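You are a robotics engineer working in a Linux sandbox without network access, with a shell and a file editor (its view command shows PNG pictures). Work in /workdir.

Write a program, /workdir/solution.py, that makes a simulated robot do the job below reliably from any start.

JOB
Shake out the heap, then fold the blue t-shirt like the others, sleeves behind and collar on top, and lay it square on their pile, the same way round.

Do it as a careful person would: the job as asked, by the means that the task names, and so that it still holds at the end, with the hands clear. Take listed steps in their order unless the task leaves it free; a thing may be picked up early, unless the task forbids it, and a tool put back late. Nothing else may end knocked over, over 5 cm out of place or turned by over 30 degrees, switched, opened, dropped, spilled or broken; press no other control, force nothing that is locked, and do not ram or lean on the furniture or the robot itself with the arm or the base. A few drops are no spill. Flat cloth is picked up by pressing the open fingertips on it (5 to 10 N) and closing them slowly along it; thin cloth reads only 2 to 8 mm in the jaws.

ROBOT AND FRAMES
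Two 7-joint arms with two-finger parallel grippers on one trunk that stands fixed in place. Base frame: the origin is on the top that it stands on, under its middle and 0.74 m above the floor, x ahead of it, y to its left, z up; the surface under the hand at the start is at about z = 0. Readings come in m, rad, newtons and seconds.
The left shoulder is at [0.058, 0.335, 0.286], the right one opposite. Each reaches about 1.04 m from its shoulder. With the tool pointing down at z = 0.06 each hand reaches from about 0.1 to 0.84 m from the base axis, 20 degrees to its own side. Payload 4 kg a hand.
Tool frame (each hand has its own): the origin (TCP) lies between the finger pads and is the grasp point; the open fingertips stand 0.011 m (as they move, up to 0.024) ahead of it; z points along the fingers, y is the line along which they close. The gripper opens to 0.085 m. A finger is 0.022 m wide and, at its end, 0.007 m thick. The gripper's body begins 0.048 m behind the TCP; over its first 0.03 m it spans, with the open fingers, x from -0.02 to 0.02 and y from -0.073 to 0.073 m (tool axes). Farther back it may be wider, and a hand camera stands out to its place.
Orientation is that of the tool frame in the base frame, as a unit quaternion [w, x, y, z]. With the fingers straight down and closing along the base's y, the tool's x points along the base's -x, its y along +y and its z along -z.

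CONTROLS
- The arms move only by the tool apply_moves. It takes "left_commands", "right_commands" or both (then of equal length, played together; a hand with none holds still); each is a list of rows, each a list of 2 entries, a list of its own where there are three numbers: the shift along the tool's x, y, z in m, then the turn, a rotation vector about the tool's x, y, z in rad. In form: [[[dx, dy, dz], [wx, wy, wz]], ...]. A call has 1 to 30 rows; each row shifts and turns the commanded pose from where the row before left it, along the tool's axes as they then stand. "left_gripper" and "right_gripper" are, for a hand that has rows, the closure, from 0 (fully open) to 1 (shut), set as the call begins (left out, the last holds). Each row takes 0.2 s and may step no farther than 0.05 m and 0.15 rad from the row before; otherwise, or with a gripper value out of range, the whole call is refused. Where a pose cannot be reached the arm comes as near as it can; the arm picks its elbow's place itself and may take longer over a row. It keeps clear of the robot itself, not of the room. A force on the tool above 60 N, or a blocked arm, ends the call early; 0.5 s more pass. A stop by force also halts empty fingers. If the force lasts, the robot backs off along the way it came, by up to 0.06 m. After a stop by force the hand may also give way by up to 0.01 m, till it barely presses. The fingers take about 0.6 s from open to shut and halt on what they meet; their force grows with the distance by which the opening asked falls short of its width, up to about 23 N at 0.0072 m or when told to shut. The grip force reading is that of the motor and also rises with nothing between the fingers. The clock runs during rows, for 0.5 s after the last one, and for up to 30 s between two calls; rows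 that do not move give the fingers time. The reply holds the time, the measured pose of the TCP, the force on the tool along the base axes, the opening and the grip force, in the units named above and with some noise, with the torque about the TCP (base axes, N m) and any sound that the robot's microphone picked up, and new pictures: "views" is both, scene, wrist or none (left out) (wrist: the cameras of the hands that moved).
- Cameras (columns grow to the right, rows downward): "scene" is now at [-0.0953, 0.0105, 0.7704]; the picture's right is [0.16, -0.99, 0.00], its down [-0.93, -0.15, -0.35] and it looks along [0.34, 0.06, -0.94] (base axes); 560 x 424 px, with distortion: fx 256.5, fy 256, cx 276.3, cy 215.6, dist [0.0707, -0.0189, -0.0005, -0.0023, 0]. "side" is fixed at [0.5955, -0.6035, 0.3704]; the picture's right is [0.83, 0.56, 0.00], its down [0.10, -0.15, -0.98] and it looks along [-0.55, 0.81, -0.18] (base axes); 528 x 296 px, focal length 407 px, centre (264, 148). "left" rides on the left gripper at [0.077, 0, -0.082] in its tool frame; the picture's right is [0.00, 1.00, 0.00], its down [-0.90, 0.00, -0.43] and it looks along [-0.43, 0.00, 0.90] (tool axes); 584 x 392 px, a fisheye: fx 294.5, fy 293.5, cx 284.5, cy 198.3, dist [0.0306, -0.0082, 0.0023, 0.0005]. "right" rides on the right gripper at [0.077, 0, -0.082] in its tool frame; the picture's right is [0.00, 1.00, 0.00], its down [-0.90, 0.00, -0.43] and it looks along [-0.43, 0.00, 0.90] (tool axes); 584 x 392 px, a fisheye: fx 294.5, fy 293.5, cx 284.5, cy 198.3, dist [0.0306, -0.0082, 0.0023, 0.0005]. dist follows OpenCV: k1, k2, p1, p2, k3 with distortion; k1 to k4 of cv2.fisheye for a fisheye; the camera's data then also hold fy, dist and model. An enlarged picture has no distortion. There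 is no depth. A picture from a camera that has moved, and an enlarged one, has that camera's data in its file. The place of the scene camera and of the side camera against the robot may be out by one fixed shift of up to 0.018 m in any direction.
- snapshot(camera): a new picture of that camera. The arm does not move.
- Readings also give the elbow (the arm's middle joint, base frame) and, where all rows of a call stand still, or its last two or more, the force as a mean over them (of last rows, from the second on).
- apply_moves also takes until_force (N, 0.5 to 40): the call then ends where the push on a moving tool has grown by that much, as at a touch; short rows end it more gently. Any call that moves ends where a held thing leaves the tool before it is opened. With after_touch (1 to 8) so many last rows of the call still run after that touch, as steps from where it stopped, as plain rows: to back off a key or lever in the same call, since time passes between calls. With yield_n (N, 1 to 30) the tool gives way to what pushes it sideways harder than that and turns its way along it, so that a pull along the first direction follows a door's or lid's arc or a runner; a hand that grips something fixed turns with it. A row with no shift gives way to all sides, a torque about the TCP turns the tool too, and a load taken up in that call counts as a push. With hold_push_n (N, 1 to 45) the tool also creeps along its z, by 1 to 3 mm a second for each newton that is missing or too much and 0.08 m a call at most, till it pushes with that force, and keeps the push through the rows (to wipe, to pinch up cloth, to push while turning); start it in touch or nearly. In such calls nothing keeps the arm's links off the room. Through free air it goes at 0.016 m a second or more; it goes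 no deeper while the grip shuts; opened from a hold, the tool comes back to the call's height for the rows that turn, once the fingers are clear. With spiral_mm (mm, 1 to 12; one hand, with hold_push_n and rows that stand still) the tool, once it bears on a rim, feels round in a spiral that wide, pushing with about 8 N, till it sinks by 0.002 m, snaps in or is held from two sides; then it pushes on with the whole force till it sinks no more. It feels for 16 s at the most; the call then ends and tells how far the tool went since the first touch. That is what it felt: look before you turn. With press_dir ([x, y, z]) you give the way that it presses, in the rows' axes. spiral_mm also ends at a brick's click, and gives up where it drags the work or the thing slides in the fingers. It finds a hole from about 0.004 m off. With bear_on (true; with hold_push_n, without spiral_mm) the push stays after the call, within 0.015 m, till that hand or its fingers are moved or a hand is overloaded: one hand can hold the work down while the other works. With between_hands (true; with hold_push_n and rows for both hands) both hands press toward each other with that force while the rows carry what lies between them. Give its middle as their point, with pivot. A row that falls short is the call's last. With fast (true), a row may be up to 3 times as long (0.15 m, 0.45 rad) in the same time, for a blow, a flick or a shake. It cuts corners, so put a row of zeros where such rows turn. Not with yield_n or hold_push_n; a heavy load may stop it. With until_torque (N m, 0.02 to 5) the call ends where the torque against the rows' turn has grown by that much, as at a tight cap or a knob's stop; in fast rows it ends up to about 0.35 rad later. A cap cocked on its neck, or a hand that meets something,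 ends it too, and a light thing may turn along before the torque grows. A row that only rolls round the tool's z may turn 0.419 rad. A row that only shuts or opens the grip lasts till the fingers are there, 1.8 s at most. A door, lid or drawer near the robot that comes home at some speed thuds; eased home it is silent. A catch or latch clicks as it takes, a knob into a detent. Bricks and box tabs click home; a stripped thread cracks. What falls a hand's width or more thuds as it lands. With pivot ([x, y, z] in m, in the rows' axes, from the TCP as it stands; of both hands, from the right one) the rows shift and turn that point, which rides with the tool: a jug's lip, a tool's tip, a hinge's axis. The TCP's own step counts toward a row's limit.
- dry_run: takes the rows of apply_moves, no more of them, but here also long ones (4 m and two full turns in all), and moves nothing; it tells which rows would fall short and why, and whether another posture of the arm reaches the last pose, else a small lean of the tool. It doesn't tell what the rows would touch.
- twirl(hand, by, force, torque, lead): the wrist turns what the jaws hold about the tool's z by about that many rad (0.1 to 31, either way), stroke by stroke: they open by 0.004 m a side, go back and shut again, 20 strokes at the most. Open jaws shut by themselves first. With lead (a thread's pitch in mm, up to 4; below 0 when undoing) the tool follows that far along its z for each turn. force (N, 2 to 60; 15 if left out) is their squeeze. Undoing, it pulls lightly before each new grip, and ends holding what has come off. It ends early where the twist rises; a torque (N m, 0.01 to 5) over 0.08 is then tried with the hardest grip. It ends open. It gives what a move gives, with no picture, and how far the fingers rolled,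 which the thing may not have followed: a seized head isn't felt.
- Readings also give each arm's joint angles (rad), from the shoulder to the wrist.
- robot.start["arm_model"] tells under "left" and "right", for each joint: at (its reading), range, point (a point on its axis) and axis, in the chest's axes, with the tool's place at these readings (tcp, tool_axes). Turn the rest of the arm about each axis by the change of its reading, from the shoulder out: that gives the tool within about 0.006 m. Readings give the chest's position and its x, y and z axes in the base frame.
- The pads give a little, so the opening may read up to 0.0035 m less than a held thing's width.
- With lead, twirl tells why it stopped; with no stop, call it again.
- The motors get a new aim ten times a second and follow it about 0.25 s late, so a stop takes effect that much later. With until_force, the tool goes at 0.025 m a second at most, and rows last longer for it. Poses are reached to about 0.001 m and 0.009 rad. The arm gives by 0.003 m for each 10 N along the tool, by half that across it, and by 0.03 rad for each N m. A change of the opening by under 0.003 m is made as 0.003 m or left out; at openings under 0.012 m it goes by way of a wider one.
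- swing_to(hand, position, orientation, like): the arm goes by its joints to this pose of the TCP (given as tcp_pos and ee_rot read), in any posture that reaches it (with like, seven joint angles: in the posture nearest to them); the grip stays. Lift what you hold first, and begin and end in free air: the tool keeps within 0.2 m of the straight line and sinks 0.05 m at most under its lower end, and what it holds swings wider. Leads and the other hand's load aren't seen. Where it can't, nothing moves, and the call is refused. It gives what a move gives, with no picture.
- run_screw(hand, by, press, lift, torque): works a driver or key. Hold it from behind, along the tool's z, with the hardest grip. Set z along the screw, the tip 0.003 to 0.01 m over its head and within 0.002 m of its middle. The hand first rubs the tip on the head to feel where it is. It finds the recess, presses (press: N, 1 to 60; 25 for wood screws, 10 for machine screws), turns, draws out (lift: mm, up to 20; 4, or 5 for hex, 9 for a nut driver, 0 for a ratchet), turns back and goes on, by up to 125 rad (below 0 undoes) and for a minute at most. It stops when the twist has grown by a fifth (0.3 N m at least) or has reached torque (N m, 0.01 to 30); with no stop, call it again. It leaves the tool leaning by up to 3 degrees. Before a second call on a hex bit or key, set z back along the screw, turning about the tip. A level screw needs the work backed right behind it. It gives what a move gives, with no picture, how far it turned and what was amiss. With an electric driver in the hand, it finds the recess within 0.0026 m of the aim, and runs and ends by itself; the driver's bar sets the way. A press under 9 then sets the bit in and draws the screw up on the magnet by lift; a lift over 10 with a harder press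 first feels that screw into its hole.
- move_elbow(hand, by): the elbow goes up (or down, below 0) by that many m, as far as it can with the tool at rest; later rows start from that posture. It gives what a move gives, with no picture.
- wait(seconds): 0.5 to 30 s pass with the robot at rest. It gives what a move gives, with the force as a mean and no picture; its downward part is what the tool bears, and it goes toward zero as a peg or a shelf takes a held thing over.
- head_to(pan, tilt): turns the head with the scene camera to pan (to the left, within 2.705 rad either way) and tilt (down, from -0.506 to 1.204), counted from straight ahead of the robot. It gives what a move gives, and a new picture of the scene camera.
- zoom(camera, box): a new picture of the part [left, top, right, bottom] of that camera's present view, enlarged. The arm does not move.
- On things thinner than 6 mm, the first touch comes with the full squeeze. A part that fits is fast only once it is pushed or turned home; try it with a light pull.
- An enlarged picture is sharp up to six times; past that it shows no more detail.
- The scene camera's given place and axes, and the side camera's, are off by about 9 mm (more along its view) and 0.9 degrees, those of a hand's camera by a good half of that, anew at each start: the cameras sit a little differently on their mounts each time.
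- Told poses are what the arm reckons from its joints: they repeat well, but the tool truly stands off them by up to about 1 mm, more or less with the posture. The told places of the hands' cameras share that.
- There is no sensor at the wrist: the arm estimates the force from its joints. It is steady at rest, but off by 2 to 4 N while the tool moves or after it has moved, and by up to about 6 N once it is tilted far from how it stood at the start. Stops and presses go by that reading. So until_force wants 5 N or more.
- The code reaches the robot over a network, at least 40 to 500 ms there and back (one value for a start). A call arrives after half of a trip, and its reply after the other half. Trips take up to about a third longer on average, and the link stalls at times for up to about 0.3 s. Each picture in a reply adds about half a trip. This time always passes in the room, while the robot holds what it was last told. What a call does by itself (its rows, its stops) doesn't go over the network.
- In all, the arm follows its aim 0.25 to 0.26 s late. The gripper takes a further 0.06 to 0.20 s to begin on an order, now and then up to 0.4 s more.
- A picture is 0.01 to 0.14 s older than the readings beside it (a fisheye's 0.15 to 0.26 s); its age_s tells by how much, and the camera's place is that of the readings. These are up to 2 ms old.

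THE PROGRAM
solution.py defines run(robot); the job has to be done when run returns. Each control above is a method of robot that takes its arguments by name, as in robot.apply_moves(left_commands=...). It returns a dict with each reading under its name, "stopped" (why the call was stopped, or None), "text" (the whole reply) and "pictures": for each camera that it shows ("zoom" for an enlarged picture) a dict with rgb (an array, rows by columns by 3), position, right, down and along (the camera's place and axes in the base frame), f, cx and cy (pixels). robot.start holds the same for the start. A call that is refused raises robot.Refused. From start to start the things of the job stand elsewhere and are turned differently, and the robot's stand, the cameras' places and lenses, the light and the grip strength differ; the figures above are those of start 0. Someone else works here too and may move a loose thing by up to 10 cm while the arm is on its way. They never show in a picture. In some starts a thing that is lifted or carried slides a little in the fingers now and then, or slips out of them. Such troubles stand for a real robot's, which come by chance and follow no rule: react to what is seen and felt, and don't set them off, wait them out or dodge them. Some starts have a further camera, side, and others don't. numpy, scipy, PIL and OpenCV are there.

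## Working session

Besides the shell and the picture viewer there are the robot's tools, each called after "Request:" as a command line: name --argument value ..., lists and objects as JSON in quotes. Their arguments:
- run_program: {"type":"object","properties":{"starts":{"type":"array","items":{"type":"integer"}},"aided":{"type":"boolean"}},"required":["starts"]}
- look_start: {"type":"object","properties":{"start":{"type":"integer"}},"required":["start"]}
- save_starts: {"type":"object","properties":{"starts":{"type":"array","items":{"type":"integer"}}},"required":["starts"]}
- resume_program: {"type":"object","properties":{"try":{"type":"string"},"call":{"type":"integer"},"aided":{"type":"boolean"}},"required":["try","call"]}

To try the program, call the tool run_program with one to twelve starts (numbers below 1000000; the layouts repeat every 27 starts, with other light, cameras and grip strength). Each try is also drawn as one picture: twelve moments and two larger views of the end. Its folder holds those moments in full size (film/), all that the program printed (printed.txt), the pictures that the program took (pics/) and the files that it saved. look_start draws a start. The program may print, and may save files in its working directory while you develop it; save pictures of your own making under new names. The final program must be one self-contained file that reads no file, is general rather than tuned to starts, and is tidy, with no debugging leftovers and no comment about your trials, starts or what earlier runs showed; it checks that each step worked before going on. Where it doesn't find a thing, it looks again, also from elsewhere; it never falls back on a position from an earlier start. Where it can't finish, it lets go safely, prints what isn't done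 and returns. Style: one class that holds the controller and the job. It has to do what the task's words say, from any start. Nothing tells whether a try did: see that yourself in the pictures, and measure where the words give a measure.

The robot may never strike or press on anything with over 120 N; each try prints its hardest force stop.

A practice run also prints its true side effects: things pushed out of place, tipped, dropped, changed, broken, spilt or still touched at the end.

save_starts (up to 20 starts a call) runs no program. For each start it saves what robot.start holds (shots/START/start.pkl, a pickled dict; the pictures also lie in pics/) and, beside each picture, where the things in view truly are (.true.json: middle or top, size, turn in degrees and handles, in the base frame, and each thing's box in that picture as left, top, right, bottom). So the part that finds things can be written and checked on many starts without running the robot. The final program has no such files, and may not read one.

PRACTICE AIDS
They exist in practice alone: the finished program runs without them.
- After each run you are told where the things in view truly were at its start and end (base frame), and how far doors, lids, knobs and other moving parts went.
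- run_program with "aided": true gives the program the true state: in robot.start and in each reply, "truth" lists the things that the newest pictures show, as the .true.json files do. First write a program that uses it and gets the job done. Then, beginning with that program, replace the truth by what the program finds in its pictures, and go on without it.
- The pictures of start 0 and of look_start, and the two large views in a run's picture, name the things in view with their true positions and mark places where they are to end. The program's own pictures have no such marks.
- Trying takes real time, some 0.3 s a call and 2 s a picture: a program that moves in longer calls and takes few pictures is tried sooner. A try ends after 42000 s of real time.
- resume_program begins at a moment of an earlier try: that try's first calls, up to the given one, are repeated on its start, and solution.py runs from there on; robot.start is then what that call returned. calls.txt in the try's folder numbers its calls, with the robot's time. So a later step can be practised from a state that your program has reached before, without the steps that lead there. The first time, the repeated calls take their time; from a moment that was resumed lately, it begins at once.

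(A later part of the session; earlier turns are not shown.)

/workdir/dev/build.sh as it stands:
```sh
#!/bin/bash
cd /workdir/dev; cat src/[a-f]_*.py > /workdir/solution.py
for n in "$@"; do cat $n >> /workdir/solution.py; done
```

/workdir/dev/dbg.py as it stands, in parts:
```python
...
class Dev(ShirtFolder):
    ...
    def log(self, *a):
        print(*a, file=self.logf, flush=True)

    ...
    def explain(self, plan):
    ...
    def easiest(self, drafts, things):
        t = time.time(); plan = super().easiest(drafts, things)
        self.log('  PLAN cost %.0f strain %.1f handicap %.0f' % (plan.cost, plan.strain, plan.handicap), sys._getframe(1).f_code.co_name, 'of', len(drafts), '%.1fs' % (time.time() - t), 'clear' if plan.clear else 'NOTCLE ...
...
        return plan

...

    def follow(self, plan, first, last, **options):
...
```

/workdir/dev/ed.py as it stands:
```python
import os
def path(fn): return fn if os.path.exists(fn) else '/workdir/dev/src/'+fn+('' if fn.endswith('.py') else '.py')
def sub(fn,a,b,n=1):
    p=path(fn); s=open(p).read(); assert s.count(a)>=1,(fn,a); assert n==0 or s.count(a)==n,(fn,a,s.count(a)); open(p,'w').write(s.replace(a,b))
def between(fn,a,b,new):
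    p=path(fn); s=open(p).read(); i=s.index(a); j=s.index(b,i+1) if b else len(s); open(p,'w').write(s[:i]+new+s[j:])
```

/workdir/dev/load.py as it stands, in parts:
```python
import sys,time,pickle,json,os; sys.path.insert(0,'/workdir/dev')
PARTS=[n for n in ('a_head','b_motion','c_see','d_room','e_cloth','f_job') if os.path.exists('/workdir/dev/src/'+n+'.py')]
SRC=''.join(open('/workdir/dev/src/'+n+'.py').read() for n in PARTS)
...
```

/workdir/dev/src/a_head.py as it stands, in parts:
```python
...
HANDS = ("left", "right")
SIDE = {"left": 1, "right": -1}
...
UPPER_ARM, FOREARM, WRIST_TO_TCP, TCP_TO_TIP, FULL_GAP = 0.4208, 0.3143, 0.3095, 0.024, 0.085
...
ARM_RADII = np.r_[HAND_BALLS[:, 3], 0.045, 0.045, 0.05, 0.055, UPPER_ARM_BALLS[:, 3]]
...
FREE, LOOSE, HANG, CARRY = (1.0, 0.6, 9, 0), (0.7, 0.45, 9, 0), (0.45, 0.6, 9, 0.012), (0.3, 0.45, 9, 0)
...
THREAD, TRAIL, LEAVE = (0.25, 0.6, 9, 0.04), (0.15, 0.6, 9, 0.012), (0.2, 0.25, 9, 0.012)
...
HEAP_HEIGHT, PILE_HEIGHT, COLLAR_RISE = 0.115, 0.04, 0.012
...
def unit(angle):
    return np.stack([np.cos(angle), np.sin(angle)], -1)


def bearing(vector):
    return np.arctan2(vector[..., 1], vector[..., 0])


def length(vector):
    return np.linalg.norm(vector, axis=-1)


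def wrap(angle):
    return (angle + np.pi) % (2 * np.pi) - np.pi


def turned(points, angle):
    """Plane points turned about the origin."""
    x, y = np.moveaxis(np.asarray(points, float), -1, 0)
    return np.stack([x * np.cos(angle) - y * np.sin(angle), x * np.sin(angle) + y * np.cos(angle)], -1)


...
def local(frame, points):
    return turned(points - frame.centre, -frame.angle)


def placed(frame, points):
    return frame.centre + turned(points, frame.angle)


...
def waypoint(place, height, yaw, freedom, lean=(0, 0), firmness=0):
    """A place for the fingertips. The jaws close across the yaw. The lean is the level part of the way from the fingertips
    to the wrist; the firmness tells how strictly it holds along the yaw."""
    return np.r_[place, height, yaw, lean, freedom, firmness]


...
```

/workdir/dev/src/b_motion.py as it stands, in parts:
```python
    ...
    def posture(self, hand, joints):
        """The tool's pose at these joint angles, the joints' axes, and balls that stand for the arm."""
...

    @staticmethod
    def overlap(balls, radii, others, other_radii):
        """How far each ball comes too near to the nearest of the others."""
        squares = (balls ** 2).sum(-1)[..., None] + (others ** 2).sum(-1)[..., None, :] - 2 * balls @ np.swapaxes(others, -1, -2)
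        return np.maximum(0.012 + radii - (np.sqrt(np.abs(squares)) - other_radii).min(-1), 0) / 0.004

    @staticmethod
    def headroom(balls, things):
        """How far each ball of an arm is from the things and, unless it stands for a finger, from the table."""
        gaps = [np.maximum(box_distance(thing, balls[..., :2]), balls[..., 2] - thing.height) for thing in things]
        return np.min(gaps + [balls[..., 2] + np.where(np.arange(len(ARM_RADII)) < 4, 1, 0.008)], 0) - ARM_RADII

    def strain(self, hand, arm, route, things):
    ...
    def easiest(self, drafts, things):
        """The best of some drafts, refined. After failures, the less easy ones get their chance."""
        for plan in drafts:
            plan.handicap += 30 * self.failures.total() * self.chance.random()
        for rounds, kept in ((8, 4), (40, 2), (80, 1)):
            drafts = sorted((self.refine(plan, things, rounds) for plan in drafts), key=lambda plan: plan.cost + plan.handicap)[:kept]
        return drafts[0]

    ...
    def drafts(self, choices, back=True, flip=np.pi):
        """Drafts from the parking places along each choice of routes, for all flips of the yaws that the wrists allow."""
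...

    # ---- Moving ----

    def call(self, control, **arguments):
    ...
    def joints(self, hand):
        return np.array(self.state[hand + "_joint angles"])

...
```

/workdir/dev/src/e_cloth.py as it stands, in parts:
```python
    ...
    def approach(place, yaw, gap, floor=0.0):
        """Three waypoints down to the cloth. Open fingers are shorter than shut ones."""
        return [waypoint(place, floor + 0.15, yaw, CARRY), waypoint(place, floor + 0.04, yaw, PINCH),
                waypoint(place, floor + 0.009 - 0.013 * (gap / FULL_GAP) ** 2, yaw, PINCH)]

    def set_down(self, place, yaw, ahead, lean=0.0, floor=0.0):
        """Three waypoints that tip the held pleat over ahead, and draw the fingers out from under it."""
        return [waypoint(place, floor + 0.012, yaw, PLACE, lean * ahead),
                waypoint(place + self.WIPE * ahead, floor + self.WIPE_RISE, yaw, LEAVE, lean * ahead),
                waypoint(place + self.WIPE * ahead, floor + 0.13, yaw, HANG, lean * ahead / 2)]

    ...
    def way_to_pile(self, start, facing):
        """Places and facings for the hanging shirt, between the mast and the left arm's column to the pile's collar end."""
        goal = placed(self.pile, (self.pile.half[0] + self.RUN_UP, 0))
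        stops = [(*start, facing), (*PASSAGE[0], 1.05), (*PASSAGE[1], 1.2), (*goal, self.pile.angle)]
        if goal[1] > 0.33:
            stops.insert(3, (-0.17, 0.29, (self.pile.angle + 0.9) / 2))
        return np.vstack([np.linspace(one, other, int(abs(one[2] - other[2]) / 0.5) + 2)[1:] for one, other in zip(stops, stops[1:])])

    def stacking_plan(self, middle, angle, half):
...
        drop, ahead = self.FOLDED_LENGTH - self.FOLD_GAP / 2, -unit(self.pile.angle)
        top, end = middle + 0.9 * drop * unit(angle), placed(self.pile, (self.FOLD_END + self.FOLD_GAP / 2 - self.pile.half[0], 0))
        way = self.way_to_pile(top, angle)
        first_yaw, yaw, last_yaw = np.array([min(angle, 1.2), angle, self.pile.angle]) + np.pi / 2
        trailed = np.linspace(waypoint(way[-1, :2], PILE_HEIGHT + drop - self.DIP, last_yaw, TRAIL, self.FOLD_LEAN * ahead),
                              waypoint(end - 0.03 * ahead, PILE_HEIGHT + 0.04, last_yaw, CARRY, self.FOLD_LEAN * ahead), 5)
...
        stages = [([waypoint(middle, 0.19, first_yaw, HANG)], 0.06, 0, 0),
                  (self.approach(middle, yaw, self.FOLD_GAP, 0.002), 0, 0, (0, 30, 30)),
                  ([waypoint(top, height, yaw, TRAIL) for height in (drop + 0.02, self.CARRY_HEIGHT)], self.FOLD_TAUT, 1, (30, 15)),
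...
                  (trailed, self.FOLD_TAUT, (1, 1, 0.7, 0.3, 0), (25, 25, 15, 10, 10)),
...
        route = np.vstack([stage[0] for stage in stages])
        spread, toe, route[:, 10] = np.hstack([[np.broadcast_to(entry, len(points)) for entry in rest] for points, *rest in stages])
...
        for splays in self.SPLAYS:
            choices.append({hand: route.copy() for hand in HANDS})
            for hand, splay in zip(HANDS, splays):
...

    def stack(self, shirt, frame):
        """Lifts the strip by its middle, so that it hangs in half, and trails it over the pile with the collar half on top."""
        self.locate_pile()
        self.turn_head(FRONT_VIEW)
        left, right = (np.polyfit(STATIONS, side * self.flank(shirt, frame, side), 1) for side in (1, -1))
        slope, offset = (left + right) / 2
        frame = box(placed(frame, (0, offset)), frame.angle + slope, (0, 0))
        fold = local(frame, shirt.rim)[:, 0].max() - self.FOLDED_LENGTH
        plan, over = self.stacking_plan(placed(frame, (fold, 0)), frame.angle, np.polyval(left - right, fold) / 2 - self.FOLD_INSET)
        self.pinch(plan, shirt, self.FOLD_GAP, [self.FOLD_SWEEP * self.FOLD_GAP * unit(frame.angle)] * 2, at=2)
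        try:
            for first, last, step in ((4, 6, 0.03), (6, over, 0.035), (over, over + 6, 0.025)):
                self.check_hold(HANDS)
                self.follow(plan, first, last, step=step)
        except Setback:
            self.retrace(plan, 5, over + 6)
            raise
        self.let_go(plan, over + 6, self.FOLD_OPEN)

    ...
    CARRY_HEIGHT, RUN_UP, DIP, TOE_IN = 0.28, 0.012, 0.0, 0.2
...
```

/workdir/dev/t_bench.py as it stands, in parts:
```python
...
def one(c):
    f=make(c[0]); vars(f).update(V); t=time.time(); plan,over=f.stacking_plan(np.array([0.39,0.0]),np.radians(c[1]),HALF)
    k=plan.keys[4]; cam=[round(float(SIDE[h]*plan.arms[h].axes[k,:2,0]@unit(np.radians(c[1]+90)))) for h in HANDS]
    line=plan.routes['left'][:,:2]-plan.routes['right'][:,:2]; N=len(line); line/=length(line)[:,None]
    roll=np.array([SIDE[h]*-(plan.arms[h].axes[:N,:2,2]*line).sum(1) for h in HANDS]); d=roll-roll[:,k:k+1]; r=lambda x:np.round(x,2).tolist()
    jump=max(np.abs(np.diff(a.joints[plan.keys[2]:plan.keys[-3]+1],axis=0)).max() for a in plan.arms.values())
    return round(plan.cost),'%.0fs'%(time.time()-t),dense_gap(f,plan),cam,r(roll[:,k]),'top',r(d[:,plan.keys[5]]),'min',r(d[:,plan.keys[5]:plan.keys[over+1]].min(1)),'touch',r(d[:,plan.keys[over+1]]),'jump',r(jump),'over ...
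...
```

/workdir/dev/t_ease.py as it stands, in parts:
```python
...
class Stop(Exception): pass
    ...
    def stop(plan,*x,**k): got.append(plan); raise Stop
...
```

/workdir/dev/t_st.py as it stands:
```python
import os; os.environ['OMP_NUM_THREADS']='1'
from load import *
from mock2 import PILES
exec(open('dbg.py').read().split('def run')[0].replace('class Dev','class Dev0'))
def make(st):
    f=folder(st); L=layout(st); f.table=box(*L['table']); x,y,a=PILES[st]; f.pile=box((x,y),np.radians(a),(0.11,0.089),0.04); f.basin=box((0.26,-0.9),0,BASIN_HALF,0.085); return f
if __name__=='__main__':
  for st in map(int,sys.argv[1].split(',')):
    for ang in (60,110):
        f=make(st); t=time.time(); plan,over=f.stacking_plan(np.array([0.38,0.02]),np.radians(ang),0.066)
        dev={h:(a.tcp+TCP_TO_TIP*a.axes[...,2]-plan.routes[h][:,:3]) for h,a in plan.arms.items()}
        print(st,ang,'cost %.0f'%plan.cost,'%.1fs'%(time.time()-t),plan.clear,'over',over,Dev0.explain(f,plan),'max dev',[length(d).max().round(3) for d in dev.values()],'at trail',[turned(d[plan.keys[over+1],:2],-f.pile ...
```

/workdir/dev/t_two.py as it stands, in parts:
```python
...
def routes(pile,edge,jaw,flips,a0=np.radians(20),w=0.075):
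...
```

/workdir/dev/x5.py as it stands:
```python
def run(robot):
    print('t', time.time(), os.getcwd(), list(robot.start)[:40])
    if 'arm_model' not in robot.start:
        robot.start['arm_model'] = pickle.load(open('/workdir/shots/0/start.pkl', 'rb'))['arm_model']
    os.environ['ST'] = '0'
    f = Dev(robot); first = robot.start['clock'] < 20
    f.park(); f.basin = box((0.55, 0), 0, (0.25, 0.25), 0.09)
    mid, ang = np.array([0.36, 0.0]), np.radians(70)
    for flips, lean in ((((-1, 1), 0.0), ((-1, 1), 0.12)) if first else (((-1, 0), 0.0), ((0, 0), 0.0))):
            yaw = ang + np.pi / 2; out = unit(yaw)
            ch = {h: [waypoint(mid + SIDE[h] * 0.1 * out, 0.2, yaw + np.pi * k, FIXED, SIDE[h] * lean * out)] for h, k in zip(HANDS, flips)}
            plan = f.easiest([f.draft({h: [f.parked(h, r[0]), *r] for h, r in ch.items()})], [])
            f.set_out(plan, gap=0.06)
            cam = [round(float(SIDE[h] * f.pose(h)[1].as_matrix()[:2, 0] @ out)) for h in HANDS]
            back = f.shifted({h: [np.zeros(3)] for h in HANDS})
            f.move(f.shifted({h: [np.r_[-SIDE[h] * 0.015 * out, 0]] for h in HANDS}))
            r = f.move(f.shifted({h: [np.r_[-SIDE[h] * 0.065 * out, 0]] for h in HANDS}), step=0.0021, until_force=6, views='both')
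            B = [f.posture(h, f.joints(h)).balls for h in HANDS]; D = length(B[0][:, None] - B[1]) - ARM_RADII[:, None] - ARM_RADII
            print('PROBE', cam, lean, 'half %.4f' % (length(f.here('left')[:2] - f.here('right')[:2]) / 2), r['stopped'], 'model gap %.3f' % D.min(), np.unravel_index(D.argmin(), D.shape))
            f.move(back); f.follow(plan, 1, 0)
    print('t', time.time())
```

```bash
cd /workdir/dev; export OMP_NUM_THREADS=1; grep -c "0.077, 0, -0.092, 0.034" src/a_head.py; PYTHONPATH=. python3 - <<'E'
from ed import *
between('e_cloth','    def stacking_plan','    def stack(self','''    def stacking_plan(self, middle, angle, half):
        """A plan for both hands from the strip's middle to the pile, and back by the same way; also its last waypoint of the carry."""
        drop, ahead = self.FOLDED_LENGTH - self.FOLD_GAP / 2, -unit(self.pile.angle)
        top, end = middle + 0.9 * drop * unit(angle), placed(self.pile, (self.FOLD_END + self.FOLD_GAP / 2 - self.pile.half[0], 0))
        way = self.way_to_pile(top, angle)
        first_yaw, yaw, last_yaw = np.array([min(angle, 1.2), angle, self.pile.angle]) + np.pi / 2
        trailed = np.linspace(waypoint(way[-1, :2], PILE_HEIGHT + drop - self.DIP, last_yaw, TRAIL, self.FOLD_LEAN * ahead),
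                              waypoint(end - 0.03 * ahead, PILE_HEIGHT + 0.04, last_yaw, CARRY, self.FOLD_LEAN * ahead), 5)
        # Each stage: its waypoints, how much farther out the hands stand, their share of the toe-in, and how firmly it is kept.
        stages = [([waypoint(middle, 0.19, first_yaw, HANG)], 0.06, 0, 0),
                  (self.approach(middle, yaw, self.FOLD_GAP, 0.002), 0, 0, (0, 30, 30)),
                  ([waypoint(top, height, yaw, TRAIL) for height in (drop + 0.02, self.CARRY_HEIGHT)], self.FOLD_TAUT, 1, (30, 15)),
                  ([waypoint(stop[:2], self.CARRY_HEIGHT, stop[2] + np.pi / 2, THREAD) for stop in way], self.FOLD_TAUT, 1, 10),
                  (trailed, self.FOLD_TAUT, (1, 1, 0.7, 0.3, 0), (25, 25, 15, 10, 10)),
                  (self.set_down(end, last_yaw, ahead, self.FOLD_LEAN, PILE_HEIGHT + self.FOLD_FLOOR), self.FOLD_TAUT, 0, (10, 10, 0))]
        route = np.vstack([stage[0] for stage in stages])
        spread, toe, route[:, 10] = np.hstack([[np.broadcast_to(entry, len(points)) for entry in rest] for points, *rest in stages])
        outward, toe, choices = unit(route[:, 3]), self.TOE_IN * toe, []
        for splays in self.SPLAYS:
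            choices.append({hand: route.copy() for hand in HANDS})
            for hand, splay in zip(HANDS, splays):
                choices[-1][hand][:, :2] += SIDE[hand] * (half + spread - self.FOLD_GAP / 4 * toe)[:, None] * outward
                choices[-1][hand][:, 4:6] += SIDE[hand] * (splay + toe)[:, None] * outward
        plan, over = self.easiest(self.drafts(choices, back=False), [self.basin, self.pile]), 6 + len(way)
        return self.with_return(plan, (over + 2, 5), (2, 0)), over

''')
sub('b_motion','''    # ---- Moving ----
''','''    @staticmethod
    def with_return(plan, *stretches):
        """A plan that goes on backward through some stretches of its own, each given by two waypoints."""
        back = [index for first, last in stretches for index in range(plan.keys[first], plan.keys[last] - 1, -1)]
        order = [*range(plan.keys[-1] + 1), *back]
        plan.keys = [position for position, index in enumerate(order) if index in plan.keys]
        plan.arms = {hand: SimpleNamespace(**{name: values[order] for name, values in vars(arm).items()})
                     for hand, arm in plan.arms.items()}
        return plan

    # ---- Moving ----
''')
sub('e_cloth','SPLAYS = ((0.22, 0.22), (0.36, 0.08), (0.08, 0.36), (0.05, 0.05))','SPLAYS = ((0.12, 0.12), (-0.02, 0.26), (0.0, 0.0))')
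sub('dbg.py',"""'clear' if plan.clear else 'NOTCLEAR', self.explain(plan))
        return plan
""","""'clear' if plan.clear else 'NOTCLEAR', self.explain(plan))
        self.log('  DENSE', sys._getframe(1).f_code.co_name, *self.dense(plan))
        return plan

    def dense(self, plan):
        J = {h: np.concatenate([np.linspace(p, q, 5, endpoint=False) for p, q in zip(a.joints, a.joints[1:])]) for h, a in plan.arms.items()}
        B = [self.posture(h, J[h] if h in J else self.joints(h)[None]).balls for h in HANDS]
        D = (length(B[0][:, :, None] - B[1][:, None]) - ARM_RADII[:, None] - ARM_RADII).min((1, 2))
        return round(float(D.min()), 3), int(np.searchsorted(plan.keys, D.argmin() / 5)), len(plan.keys)
""")
sub('t_bench.py',"r=lambda x:np.round(x,2).tolist()","r=lambda x:np.round(x,2).tolist()")
sub('t_bench.py',"line=plan.routes['left'][:,:2]-plan.routes['right'][:,:2];","line=plan.routes['left'][:,:2]-plan.routes['right'][:,:2]; N=len(line);")
sub('t_bench.py',"plan.arms[h].axes[:,:2,2]*line","plan.arms[h].axes[:N,:2,2]*line")
sub('t_bench.py',"a.joints[plan.keys[2]:plan.keys[over+8]]","a.joints[plan.keys[2]:plan.keys[-3]+1]")
E
./build.sh; python3 t_bench.py 0.061 "dict(TOE_IN=0.25)" | cut -c1-330
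```

```text
1
(8, 75) 109 5s (0.002, 3) [1, -1] [0.09, 0.07] top [0.17, 0.18] min [0.09, 0.1] touch [0.11, 0.12] jump 0.68 over 10 {'lpos': '6@4', 'llean': '5@16', 'ltoe': '18@4', 'rpos': '8@4', 'rlean': '7@10', 'rtoe': '13@4', 'ryaw': '4@3', 'arms': '12@4', 'smooth': 23}
(8, 124) 107 5s (0.003, 13) [1, -1] [0.14, 0.14] top [0.23, 0.22] min [0.08, 0.08] touch [0.12, 0.12] jump 0.71 over 12 {'lpos': '5@13', 'ltoe': '14@13', 'rpos': '10@13', 'rlean': '8@12', 'rtoe': '15@13', 'rsteep': '10@13', 'arms': '3@13', 'smooth': 24}
(10, 75) 180 6s (-0.003, 12) [1, 1] [0.0, 0.0] top [0.25, 0.25] min [0.07, 0.16] touch [0.2, 0.25] jump 0.7 over 10 {'lpos': '9@11', 'llean': '5@16', 'ltoe': '6@10', 'rpos': '54@11', 'rlean': '7@17', 'rtoe': '5@12', 'ryaw': '12@16', 'rroll': '5@11', 'arms': '20@11', 'smooth': 25}
(10, 124) 75 6s (0.005, 12) [1, -1] [0.01, 0.29] top [0.22, 0.21] min [0.12, 0.13] touch [0.18, 0.13] jump 0.75 over 12 {'ltoe': '4@13', 'rpos': '9@13', 'rlean': '7@12', 'rtoe': '10@13', 'smooth': 25}
(12, 75) 110 6s (-0.001, 3) [1, -1] [0.07, 0.05] top [0.18, 0.2] min [0.12, 0.14] touch [0.15, 0.14] jump 0.71 over 10 {'lpos': '6@4', 'llean': '4@16', 'ltoe': '13@4', 'rpos': '12@11', 'rlean': '6@10', 'rtoe': '9@4', 'ryaw': '12@3', 'arms': '10@4', 'smooth': 23}
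(12, 124) 135 7s (0.003, 12) [1, -1] [0.01, 0.29] top [0.22, 0.21] min [0.08, 0.09] touch [0.17, 0.09] jump 0.58 over 12 {'lpos': '6@13', 'ltoe': '6@12', 'rpos': '34@13', 'rlean': '6@12', 'rtoe': '24@13', 'arms': '5@14', 'smooth': 30}
(21, 75) 138 5s (0.003, 3) [1, -1] [0.08, 0.07] top [0.17, 0.18] min [0.08, 0.05] touch [0.1, 0.08] jump 0.63 over 10 {'lpos': '7@3', 'llean': '7@16', 'ltoe': '19@3', 'rpos': '15@12', 'rlean': '6@10', 'rtoe': '24@11', 'ryaw': '4@4', 'arms': '13@3', 'smooth': 25}
(21, 124) 130 5s (0.003, 3) [1, -1] [0.08, 0.05] top [0.17, 0.2] min [0.08, 0.08] touch [0.12, 0.1] jump 0.53 over 12 {'lpos': '6@3', 'llean': '4@18', 'ltoe': '15@3', 'rpos': '14@14', 'rlean': '8@12', 'rtoe': '19@13', 'ryaw': '11@4', 'arms': '11@3', 'smooth': 24}
(0, 75) 159 4s (0.005, 13) [1, 1] [-0.02, 0.26] top [0.25, 0.25] min [0.18, 0.23] touch [0.19, 0.22] jump 0.68 over 11 {'lpos': '9@12', 'llean': '13@17', 'ltoe': '11@13', 'rpos': '24@12', 'rlean': '26@18', 'rtoe': '5@17', 'ryaw': '21@17', 'arms': '4@12', 'smooth': 21}
(0, 124) 64 7s (0.006, 25) [1, -1] [0.01, 0.29] top [0.22, 0.21] min [0.15, 0.18] touch [0.19, 0.21] jump 0.68 over 13 {'rlean': '12@20', 'rtoe': '4@20', 'smooth': 26}
(4, 75) 140 6s (0.0, 3) [1, -1] [0.08, 0.05] top [0.17, 0.2] min [0.11, 0.19] touch [0.12, 0.24] jump 0.69 over 11 {'lpos': '7@4', 'llean': '6@18', 'ltoe': '14@4', 'rpos': '12@12', 'rlean': '11@18', 'rtoe': '25@17', 'ryaw': '12@3', 'arms': '12@3', 'smooth': 23}
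(4, 124) 84 6s (0.001, 13) [1, -1] [0.01, 0.29] top [0.22, 0.21] min [0.15, 0.18] touch [0.18, 0.17] jump 0.63 over 13 {'lpos': '4@14', 'rpos': '12@14', 'rlean': '9@20', 'rtoe': '4@14', 'arms': '3@14', 'smooth': 27}
(19, 75) 86 4s (-0.067, 19) [1, 1] [-0.02, 0.26] top [0.25, 0.25] min [0.15, 0.19] touch [0.24, 0.22] jump 0.98 over 10 {'llean': '7@16', 'ltoe': '6@17', 'rpos': '9@17', 'rlean': '9@16', 'rtoe': '6@17', 'smooth': 29}
(19, 124) 85 5s (-0.067, 21) [1, 1] [-0.02, 0.26] top [0.25, 0.24] min [0.17, 0.2] touch [0.24, 0.23] jump 0.95 over 12 {'llean': '5@18', 'ltoe': '5@19', 'rpos': '9@19', 'rlean': '10@18', 'rtoe': '6@19', 'smooth': 30}
(3, 75) 52 7s (0.006, 18) [-1, 1] [-0.01, 0.28] top [0.24, 0.23] min [0.21, 0.22] touch [0.23, 0.23] jump 0.69 over 10 {'rlean': '19@17', 'smooth': 19}
(3, 124) 53 6s (0.007, 13) [1, -1] [0.14, 0.14] top [0.23, 0.22] min [0.21, 0.2] touch [0.21, 0.22] jump 0.56 over 12 {'rlean': '17@19', 'smooth': 21}
(9, 75) 58 6s (0.005, 9) [1, 1] [0.12, 0.12] top [0.25, 0.25] min [0.21, 0.23] touch [0.24, 0.24] jump 0.88 over 9 {'llean': '6@16', 'rlean': '19@16', 'smooth': 18}
(9, 124) 56 6s (0.004, 23) [1, 1] [0.12, 0.12] top [0.25, 0.24] min [0.22, 0.22] touch [0.24, 0.23] jump 0.86 over 11 {'llean': '5@18', 'rlean': '18@18', 'smooth': 20}
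(13, 75) 83 5s (0.006, 18) [1, -1] [0.01, 0.29] top [0.23, 0.22] min [0.19, 0.21] touch [0.22, 0.22] jump 0.69 over 10 {'rlean': '46@17', 'smooth': 19}
(13, 124) 79 5s (0.007, 20) [1, 1] [0.12, 0.12] top [0.25, 0.24] min [0.23, 0.22] touch [0.24, 0.25] jump 0.72 over 12 {'rlean': '46@19', 'smooth': 19}
sum 1983 56s
```

```bash
cd /workdir/dev; export OMP_NUM_THREADS=1; PYTHONPATH=. python3 - <<'E'
from ed import *
between('e_cloth','        outward, toe, choices = unit','    def stack(self','''        outward, toe, choices = unit(route[:, 3]), self.TOE_IN * toe, []
        for inward, skew in itertools.product((None, *HANDS), self.SKEWS):
            splay = max((self.HAND_SPACING[bool(inward)] - 2 * half) / 0.28, 0)
            choices.append({hand: route.copy() for hand in HANDS})
            for hand, own in choices[-1].items():
                own[:, :2] += SIDE[hand] * (half + spread - self.FOLD_GAP / 4 * toe)[:, None] * outward
                own[:, 4:6] += (SIDE[hand] * (splay + toe)[:, None] - skew) * outward
                own[:, 3] += np.pi * ((hand == "left") == (hand == inward))
        plan, over = self.easiest(self.drafts(choices, back=False, flip=2 * np.pi), [self.basin, self.pile]), 6 + len(way)
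        return self.with_return(plan, (over + 4, 5), (2, 0)), over

''')
sub('e_cloth','SPLAYS = ((0.12, 0.12), (-0.02, 0.26), (0.0, 0.0))','SKEWS, HAND_SPACING = (0, 0.14), (0.125, 0.158)')
sub('e_cloth','floor + 0.13, yaw, HANG, lean * ahead / 2)','0.13, yaw, HANG, lean * ahead / 2)')
sub('b_motion','((8, 4), (40, 2), (80, 1))','((12, 5), (40, 2), (80, 1))')
E
./build.sh; python3 t_bench.py 0.061 "dict(TOE_IN=0.25)" | cut -c1-330
```

```text
(8, 75) 110 5s (0.003, 11) [1, -1] [0.15, 0.15] top [0.23, 0.23] min [0.07, 0.09] touch [0.12, 0.12] jump 0.73 over 10 {'lpos': '5@11', 'ltoe': '15@11', 'rpos': '11@11', 'rlean': '8@10', 'rtoe': '15@11', 'rsteep': '12@11', 'smooth': 23}
(8, 124) 116 8s (0.003, 25) [1, -1] [0.15, 0.15] top [0.23, 0.23] min [0.08, 0.08] touch [0.12, 0.12] jump 0.62 over 12 {'lpos': '5@13', 'ltoe': '14@13', 'rpos': '11@13', 'rlean': '7@12', 'rtoe': '17@13', 'rsteep': '11@13', 'smooth': 28}
(10, 75) 64 8s (0.007, 10) [1, -1] [0.15, 0.15] top [0.23, 0.23] min [0.1, 0.15] touch [0.16, 0.16] jump 0.73 over 10 {'ltoe': '6@11', 'rpos': '5@11', 'rlean': '6@10', 'rtoe': '4@11', 'smooth': 22}
(10, 124) 65 6s (0.006, 12) [1, -1] [0.15, 0.15] top [0.23, 0.23] min [0.1, 0.14] touch [0.16, 0.16] jump 0.63 over 12 {'ltoe': '7@13', 'rpos': '5@13', 'rlean': '6@12', 'rtoe': '5@13', 'smooth': 23}
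(12, 75) 94 4s (0.005, 10) [1, -1] [0.15, 0.15] top [0.23, 0.23] min [0.09, 0.12] touch [0.16, 0.13] jump 0.73 over 10 {'lpos': '4@11', 'ltoe': '7@11', 'rpos': '18@11', 'rlean': '7@10', 'rtoe': '12@11', 'smooth': 22}
(12, 124) 95 6s (0.005, 12) [1, -1] [0.15, 0.15] top [0.23, 0.23] min [0.09, 0.12] touch [0.16, 0.13] jump 0.59 over 12 {'lpos': '4@13', 'ltoe': '7@13', 'rpos': '18@13', 'rlean': '7@12', 'rtoe': '13@13', 'smooth': 23}
(21, 75) 151 7s (0.004, 11) [1, -1] [0.15, 0.15] top [0.23, 0.23] min [0.08, 0.03] touch [0.14, 0.07] jump 0.81 over 10 {'lpos': '6@11', 'ltoe': '11@11', 'rpos': '27@11', 'rlean': '8@10', 'rtoe': '37@11', 'rsteep': '9@11', 'arms': '4@11', 'smooth': 24}
(21, 124) 151 7s (0.004, 13) [1, -1] [0.15, 0.15] top [0.23, 0.23] min [0.08, 0.03] touch [0.14, 0.07] jump 0.59 over 12 {'lpos': '6@13', 'ltoe': '11@13', 'rpos': '27@13', 'rlean': '8@12', 'rtoe': '38@13', 'rsteep': '9@13', 'arms': '4@13', 'smooth': 25}
(0, 75) 57 6s (0.005, 12) [1, -1] [0.01, 0.29] top [0.23, 0.23] min [0.14, 0.21] touch [0.2, 0.22] jump 0.72 over 11 {'rlean': '10@18', 'smooth': 23}
(0, 124) 61 7s (0.006, 14) [1, -1] [0.01, 0.29] top [0.23, 0.22] min [0.15, 0.18] touch [0.2, 0.22] jump 0.69 over 13 {'rlean': '12@20', 'smooth': 25}
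(4, 75) 75 7s (0.002, 11) [1, -1] [0.01, 0.29] top [0.23, 0.23] min [0.12, 0.2] touch [0.2, 0.17] jump 0.99 over 11 {'rpos': '11@12', 'rlean': '5@18', 'rtoe': '4@12', 'smooth': 27}
(4, 124) 84 6s (-0.001, 13) [1, -1] [0.01, 0.29] top [0.23, 0.21] min [0.15, 0.17] touch [0.19, 0.17] jump 0.63 over 13 {'lpos': '4@14', 'rpos': '12@14', 'rlean': '9@20', 'rtoe': '4@14', 'smooth': 26}
(19, 75) 87 5s (-0.063, 19) [-1, 1] [-0.0, 0.28] top [0.24, 0.24] min [0.16, 0.19] touch [0.23, 0.21] jump 1.01 over 10 {'llean': '7@16', 'ltoe': '6@17', 'rpos': '8@17', 'rlean': '10@16', 'rtoe': '5@17', 'smooth': 26}
(19, 124) 89 6s (-0.076, 21) [-1, 1] [-0.0, 0.28] top [0.24, 0.23] min [0.16, 0.19] touch [0.22, 0.2] jump 0.76 over 12 {'llean': '6@18', 'ltoe': '5@19', 'rpos': '10@19', 'rlean': '11@18', 'rtoe': '6@19', 'smooth': 29}
(3, 75) 52 6s (0.007, 11) [1, -1] [0.15, 0.15] top [0.23, 0.23] min [0.21, 0.21] touch [0.22, 0.22] jump 0.81 over 10 {'llean': '4@17', 'rlean': '16@17', 'smooth': 20}
(3, 124) 49 5s (0.007, 25) [1, -1] [0.15, 0.15] top [0.23, 0.23] min [0.21, 0.21] touch [0.22, 0.22] jump 0.58 over 12 {'rlean': '16@19', 'smooth': 21}
(9, 75) 57 3s (0.003, 9) [1, -1] [0.15, 0.15] top [0.23, 0.23] min [0.19, 0.22] touch [0.22, 0.22] jump 0.72 over 9 {'llean': '5@16', 'rlean': '18@16', 'smooth': 18}
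(9, 124) 56 5s (0.002, 11) [1, -1] [0.15, 0.15] top [0.23, 0.23] min [0.2, 0.21] touch [0.22, 0.22] jump 0.6 over 11 {'llean': '4@18', 'rlean': '18@18', 'smooth': 20}
(13, 75) 69 4s (0.008, 3) [1, -1] [0.15, 0.15] top [0.24, 0.23] min [0.21, 0.22] touch [0.23, 0.23] jump 0.82 over 10 {'rlean': '34@17', 'smooth': 21}
(13, 124) 55 4s (0.01, 3) [1, -1] [0.15, 0.15] top [0.23, 0.23] min [0.22, 0.2] touch [0.23, 0.23] jump 0.55 over 12 {'rlean': '22@19', 'smooth': 21}
sum 1637 63s
```

```bash
cd /workdir/dev; export OMP_NUM_THREADS=1; cat t_show.py; cat > t_show.py <<'E'
from t_st import *
st,ang,half=int(sys.argv[1]),float(sys.argv[2]),float(sys.argv[3]); f=make(st); vars(f).update(eval(sys.argv[4]) if len(sys.argv)>4 else {})
plan,over=f.stacking_plan(np.array([0.39,0.0]),np.radians(ang),half); N=len(plan.routes['left']); r=lambda x,n=2:np.round(x,n).tolist()
print('cost',round(plan.cost),'over',over,'pile',f.pile.centre,round(np.degrees(f.pile.angle)))
for i in range(plan.keys[over-2],min(plan.keys[over+10]+1,len(plan.arms['left'].tcp))):
    B=[plan.arms[h].balls[i] for h in HANDS]; D=length(B[0][:,None]-B[1])-ARM_RADII[:,None]-ARM_RADII; s=''
    for h in HANDS:
        a=plan.arms[h]; tip=a.tcp[i]+TCP_TO_TIP*a.axes[i,:,2]
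        s+=' %s %s lean %s yaw %.2f j %s'%(h[0],r(np.r_[local(f.pile,tip[:2]),tip[2]],3),r(turned(-a.axes[i,:2,2],-f.pile.angle)),wrap(2*(bearing(a.axes[i,:,1])-f.pile.angle))/2,r(a.joints[i],1))
    print(plan.keys.index(i)-over if i in plan.keys else ' ','gap %.3f'%D.min(),s)
E
python3 t_show.py 19 75 0.061 "dict(TOE_IN=0.25)" & python3 t_show.py 21 75 0.061 "dict(TOE_IN=0.25)" > /tmp/o2; wait; cat /tmp/o2
```

```text
from t_st import *
st,ang,half=int(sys.argv[1]),float(sys.argv[2]),float(sys.argv[3]); f=make(st); vars(f).update(eval(sys.argv[4]) if len(sys.argv)>4 else {})
plan,over=f.stacking_plan(np.array([0.39,0.0]),np.radians(ang),half); np.set_printoptions(linewidth=250,suppress=True)
print(round(plan.cost),Dev0.explain(f,plan),'over',over)
for i in range(plan.keys[4],len(plan.routes['left'])):
    a=[plan.arms[h] for h in HANDS]; D=(length(a[0].balls[i,:,None]-a[1].balls[i,None])-ARM_RADII[:,None]-ARM_RADII); j=np.unravel_index(D.argmin(),D.shape)
    M=[(length(x.balls[i,:,None]-MAST_BALLS[:,:3])-ARM_RADII[:,None]-MAST_BALLS[:,3]).min(1) for x in a]
    print('%2s'%(plan.keys.index(i) if i in plan.keys else ''),(a[0].tcp[i]/2+a[1].tcp[i]/2).round(2),*[x.joints[i].round(1) for x in a],*[(-x.axes[i,:2,2]).round(2) for x in a],'%.3f'%D.min(),int(j[0]),int(j[1]),'mast',*['%.3f@%d'%(m.min(),m.argmin()) for m in M])
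cost 87 over 10 pile [-0.211  0.121] 114
-2 gap 0.070  l [-0.006, -0.172, 0.28] lean [0.05, 0.26] yaw -0.84 j [2.1, -0.1, -0.3, 2.0, 0.1, 1.5, -2.0] r [-0.091, -0.257, 0.28] lean [-0.36, -0.38] yaw -0.76 j [0.8, 0.4, -0.6, 1.6, -0.3, 1.2, -1.5]
  gap 0.037  l [0.026, -0.112, 0.28] lean [-0.04, 0.29] yaw -0.64 j [2.2, 0.1, -0.4, 1.8, 0.0, 1.5, -2.3] r [-0.039, -0.209, 0.28] lean [-0.38, -0.36] yaw -0.58 j [0.9, 0.4, -0.6, 1.6, -0.3, 1.1, -1.5]
-1 gap 0.025  l [0.059, -0.051, 0.28] lean [-0.11, 0.29] yaw -0.44 j [2.3, 0.2, -0.4, 1.7, 0.0, 1.5, -2.6] r [0.012, -0.162, 0.28] lean [-0.45, -0.37] yaw -0.40 j [1.0, 0.5, -0.7, 1.6, -0.3, 0.9, -1.3]
  gap 0.012  l [0.078, 0.008, 0.28] lean [-0.15, 0.23] yaw -0.25 j [2.3, 0.3, -0.4, 1.6, -0.0, 1.5, -2.8] r [0.053, -0.106, 0.279] lean [-0.54, -0.39] yaw -0.29 j [1.0, 0.5, -0.8, 1.7, -0.3, 0.7, -1.2]
0 gap 0.011  l [0.111, 0.074, 0.279] lean [-0.33, 0.16] yaw -0.11 j [2.3, 0.4, -0.4, 1.4, -0.2, 1.5, -2.9] r [0.111, -0.04, 0.277] lean [-0.6, -0.47] yaw -0.09 j [1.1, 0.7, -0.9, 1.7, -0.3, 0.4, -1.0]
1 gap 0.011  l [0.119, 0.06, 0.238] lean [-0.38, 0.23] yaw -0.05 j [2.3, 0.5, -0.4, 1.5, -0.2, 1.4, -2.9] r [0.116, -0.056, 0.238] lean [-0.65, -0.49] yaw -0.03 j [1.0, 0.8, -1.1, 1.8, -0.2, 0.3, -0.8]
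2 gap 0.012  l [0.077, 0.06, 0.199] lean [-0.37, 0.23] yaw -0.01 j [2.3, 0.6, -0.3, 1.5, -0.2, 1.4, -2.9] r [0.076, -0.06, 0.198] lean [-0.56, -0.51] yaw -0.02 j [1.0, 0.8, -1.0, 1.8, -0.2, 0.4, -0.9]
3 gap 0.018  l [0.032, 0.061, 0.159] lean [-0.33, 0.16] yaw 0.01 j [2.2, 0.6, -0.3, 1.6, -0.1, 1.2, -2.8] r [0.032, -0.061, 0.159] lean [-0.42, -0.44] yaw -0.00 j [1.1, 0.7, -0.8, 1.8, -0.2, 0.5, -1.0]
4 gap 0.027  l [-0.014, 0.063, 0.12] lean [-0.22, 0.07] yaw 0.05 j [2.2, 0.5, -0.2, 1.7, -0.1, 1.0, -2.8] r [-0.014, -0.063, 0.12] lean [-0.28, -0.35] yaw 0.01 j [1.3, 0.6, -0.6, 1.8, -0.1, 0.6, -1.2]
5 gap 0.017  l [-0.059, 0.064, 0.08] lean [-0.18, 0.01] yaw 0.08 j [2.1, 0.6, -0.2, 1.8, -0.1, 0.8, -2.8] r [-0.059, -0.064, 0.08] lean [-0.11, -0.29] yaw 0.03 j [1.5, 0.6, -0.5, 1.8, -0.0, 0.6, -1.3]
6 gap 0.016  l [-0.089, 0.064, 0.058] lean [-0.13, -0.02] yaw -0.01 j [2.1, 0.6, -0.2, 1.8, -0.0, 0.7, -2.7] r [-0.089, -0.064, 0.058] lean [-0.01, -0.29] yaw 0.00 j [1.5, 0.7, -0.4, 1.8, -0.0, 0.7, -1.4]
7 gap 0.009  l [-0.112, 0.053, 0.08] lean [-0.49, -0.24] yaw -0.03 j [1.5, 0.8, -0.5, 1.8, -0.3, 0.9, -2.2] r [-0.08, -0.075, 0.07] lean [-0.19, -0.49] yaw -0.19 j [1.1, 0.8, -0.6, 1.9, -0.2, 0.6, -1.2]
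8 gap 0.012  l [-0.118, 0.067, 0.129] lean [-0.59, -0.43] yaw -0.43 j [1.3, 0.9, -0.7, 1.7, -0.3, 0.9, -1.8] r [-0.115, -0.06, 0.13] lean [0.13, -0.26] yaw -0.05 j [1.5, 0.6, -0.4, 1.7, -0.0, 1.1, -1.5]
9 gap 0.027  l [-0.014, 0.063, 0.12] lean [-0.22, 0.07] yaw 0.05 j [2.2, 0.5, -0.2, 1.7, -0.1, 1.0, -2.8] r [-0.014, -0.063, 0.12] lean [-0.28, -0.35] yaw 0.01 j [1.3, 0.6, -0.6, 1.8, -0.1, 0.6, -1.2]
10 gap 0.018  l [0.032, 0.061, 0.159] lean [-0.33, 0.16] yaw 0.01 j [2.2, 0.6, -0.3, 1.6, -0.1, 1.2, -2.8] r [0.032, -0.061, 0.159] lean [-0.42, -0.44] yaw -0.00 j [1.1, 0.7, -0.8, 1.8, -0.2, 0.5, -1.0]
cost 151 over 10 pile [-0.1    0.456] 66
-2 gap 0.062  l [-0.227, -0.154, 0.28] lean [-0.14, 0.35] yaw -0.02 j [2.2, -0.0, -0.4, 2.0, 0.2, 1.5, 1.0] r [-0.221, -0.274, 0.28] lean [0.09, -0.37] yaw 0.03 j [0.6, 0.7, -1.3, 1.4, 0.4, 1.3, 0.9]
  gap 0.023  l [-0.21, -0.083, 0.28] lean [-0.14, 0.37] yaw -0.05 j [2.4, 0.1, -0.5, 1.9, 0.2, 1.6, 0.7] r [-0.211, -0.203, 0.28] lean [0.01, -0.37] yaw -0.01 j [0.8, 0.7, -1.3, 1.4, 0.4, 1.2, 0.7]
  gap 0.013  l [-0.192, -0.014, 0.28] lean [-0.11, 0.38] yaw -0.09 j [2.5, 0.2, -0.6, 1.8, 0.2, 1.6, 0.5] r [-0.2, -0.134, 0.28] lean [-0.1, -0.37] yaw -0.07 j [1.0, 0.7, -1.2, 1.4, 0.5, 1.1, 0.6]
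-1 gap 0.031  l [-0.171, 0.051, 0.28] lean [-0.03, 0.37] yaw -0.14 j [2.7, 0.3, -0.6, 1.7, 0.2, 1.6, 0.3] r [-0.186, -0.068, 0.28] lean [-0.26, -0.35] yaw -0.11 j [1.2, 0.6, -1.0, 1.4, 0.6, 1.0, 0.4]
  gap 0.012  l [-0.085, 0.062, 0.28] lean [-0.06, 0.34] yaw -0.10 j [2.9, 0.3, -0.7, 1.7, 0.1, 1.6, 0.1] r [-0.097, -0.055, 0.279] lean [-0.54, -0.3] yaw -0.09 j [1.4, 0.6, -0.8, 1.4, 1.0, 0.8, 0.2]
  gap 0.011  l [-0.009, 0.073, 0.281] lean [-0.16, 0.27] yaw -0.05 j [2.9, 0.2, -0.7, 1.7, -0.0, 1.5, -0.0] r [-0.017, -0.038, 0.28] lean [-0.73, -0.23] yaw -0.01 j [1.6, 0.7, -0.6, 1.4, 1.3, 0.7, 0.0]
0 gap 0.011  l [0.065, 0.077, 0.281] lean [-0.32, 0.23] yaw -0.02 j [2.9, 0.2, -0.8, 1.8, -0.2, 1.4, -0.0] r [0.06, -0.031, 0.278] lean [-0.81, -0.18] yaw -0.04 j [1.6, 0.8, -0.5, 1.2, 1.4, 0.7, 0.0]
1 gap 0.008  l [0.101, 0.063, 0.241] lean [-0.44, 0.28] yaw 0.00 j [2.9, 0.3, -0.8, 1.9, -0.3, 1.2, 0.0] r [0.092, -0.022, 0.233] lean [-0.85, -0.22] yaw -0.00 j [1.7, 0.9, -0.4, 1.2, 1.8, 0.6, -0.3]
2 gap 0.008  l [0.068, 0.068, 0.2] lean [-0.43, 0.33] yaw -0.00 j [2.9, 0.4, -0.7, 1.9, -0.2, 1.2, 0.1] r [0.059, -0.026, 0.196] lean [-0.82, -0.24] yaw 0.01 j [1.6, 0.9, -0.4, 1.4, 1.9, 0.6, -0.5]
3 gap 0.009  l [0.031, 0.064, 0.159] lean [-0.39, 0.3] yaw -0.01 j [2.9, 0.5, -0.7, 2.0, -0.1, 1.1, 0.1] r [0.028, -0.051, 0.158] lean [-0.8, -0.19] yaw 0.03 j [1.6, 0.9, -0.4, 1.5, 1.9, 0.6, -0.5]
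4 gap 0.015  l [-0.014, 0.063, 0.119] lean [-0.42, 0.21] yaw 0.01 j [2.8, 0.5, -0.7, 2.1, -0.1, 0.9, 0.3] r [-0.014, -0.063, 0.12] lean [-0.67, -0.17] yaw -0.02 j [1.6, 0.9, -0.5, 1.5, 1.5, 0.6, -0.2]
5 gap 0.014  l [-0.059, 0.064, 0.08] lean [-0.41, 0.14] yaw 0.02 j [2.7, 0.6, -0.6, 2.2, -0.1, 0.8, 0.4] r [-0.059, -0.064, 0.08] lean [-0.56, -0.13] yaw -0.01 j [1.6, 0.9, -0.5, 1.5, 1.3, 0.7, -0.1]
6 gap 0.012  l [-0.089, 0.064, 0.058] lean [-0.37, 0.14] yaw 0.00 j [2.7, 0.6, -0.6, 2.2, 0.0, 0.7, 0.4] r [-0.089, -0.064, 0.058] lean [-0.46, -0.13] yaw -0.01 j [1.5, 0.9, -0.6, 1.5, 1.2, 0.7, -0.0]
7 gap 0.012  l [-0.119, 0.064, 0.071] lean [-0.41, 0.14] yaw 0.02 j [2.6, 0.6, -0.6, 2.1, 0.0, 0.8, 0.5] r [-0.119, -0.064, 0.071] lean [-0.44, -0.13] yaw 0.01 j [1.5, 0.9, -0.6, 1.5, 1.2, 0.7, -0.0]
8 gap 0.012  l [-0.119, 0.064, 0.13] lean [-0.32, 0.12] yaw -0.02 j [2.6, 0.4, -0.6, 2.1, -0.0, 1.0, 0.5] r [-0.119, -0.064, 0.13] lean [-0.47, -0.15] yaw -0.02 j [1.5, 0.8, -0.7, 1.5, 1.1, 0.8, 0.0]
9 gap 0.015  l [-0.014, 0.063, 0.119] lean [-0.42, 0.21] yaw 0.01 j [2.8, 0.5, -0.7, 2.1, -0.1, 0.9, 0.3] r [-0.014, -0.063, 0.12] lean [-0.67, -0.17] yaw -0.02 j [1.6, 0.9, -0.5, 1.5, 1.5, 0.6, -0.2]
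10 gap 0.009  l [0.031, 0.064, 0.159] lean [-0.39, 0.3] yaw -0.01 j [2.9, 0.5, -0.7, 2.0, -0.1, 1.1, 0.1] r [0.028, -0.051, 0.158] lean [-0.8, -0.19] yaw 0.03 j [1.6, 0.9, -0.4, 1.5, 1.9, 0.6, -0.5]
```

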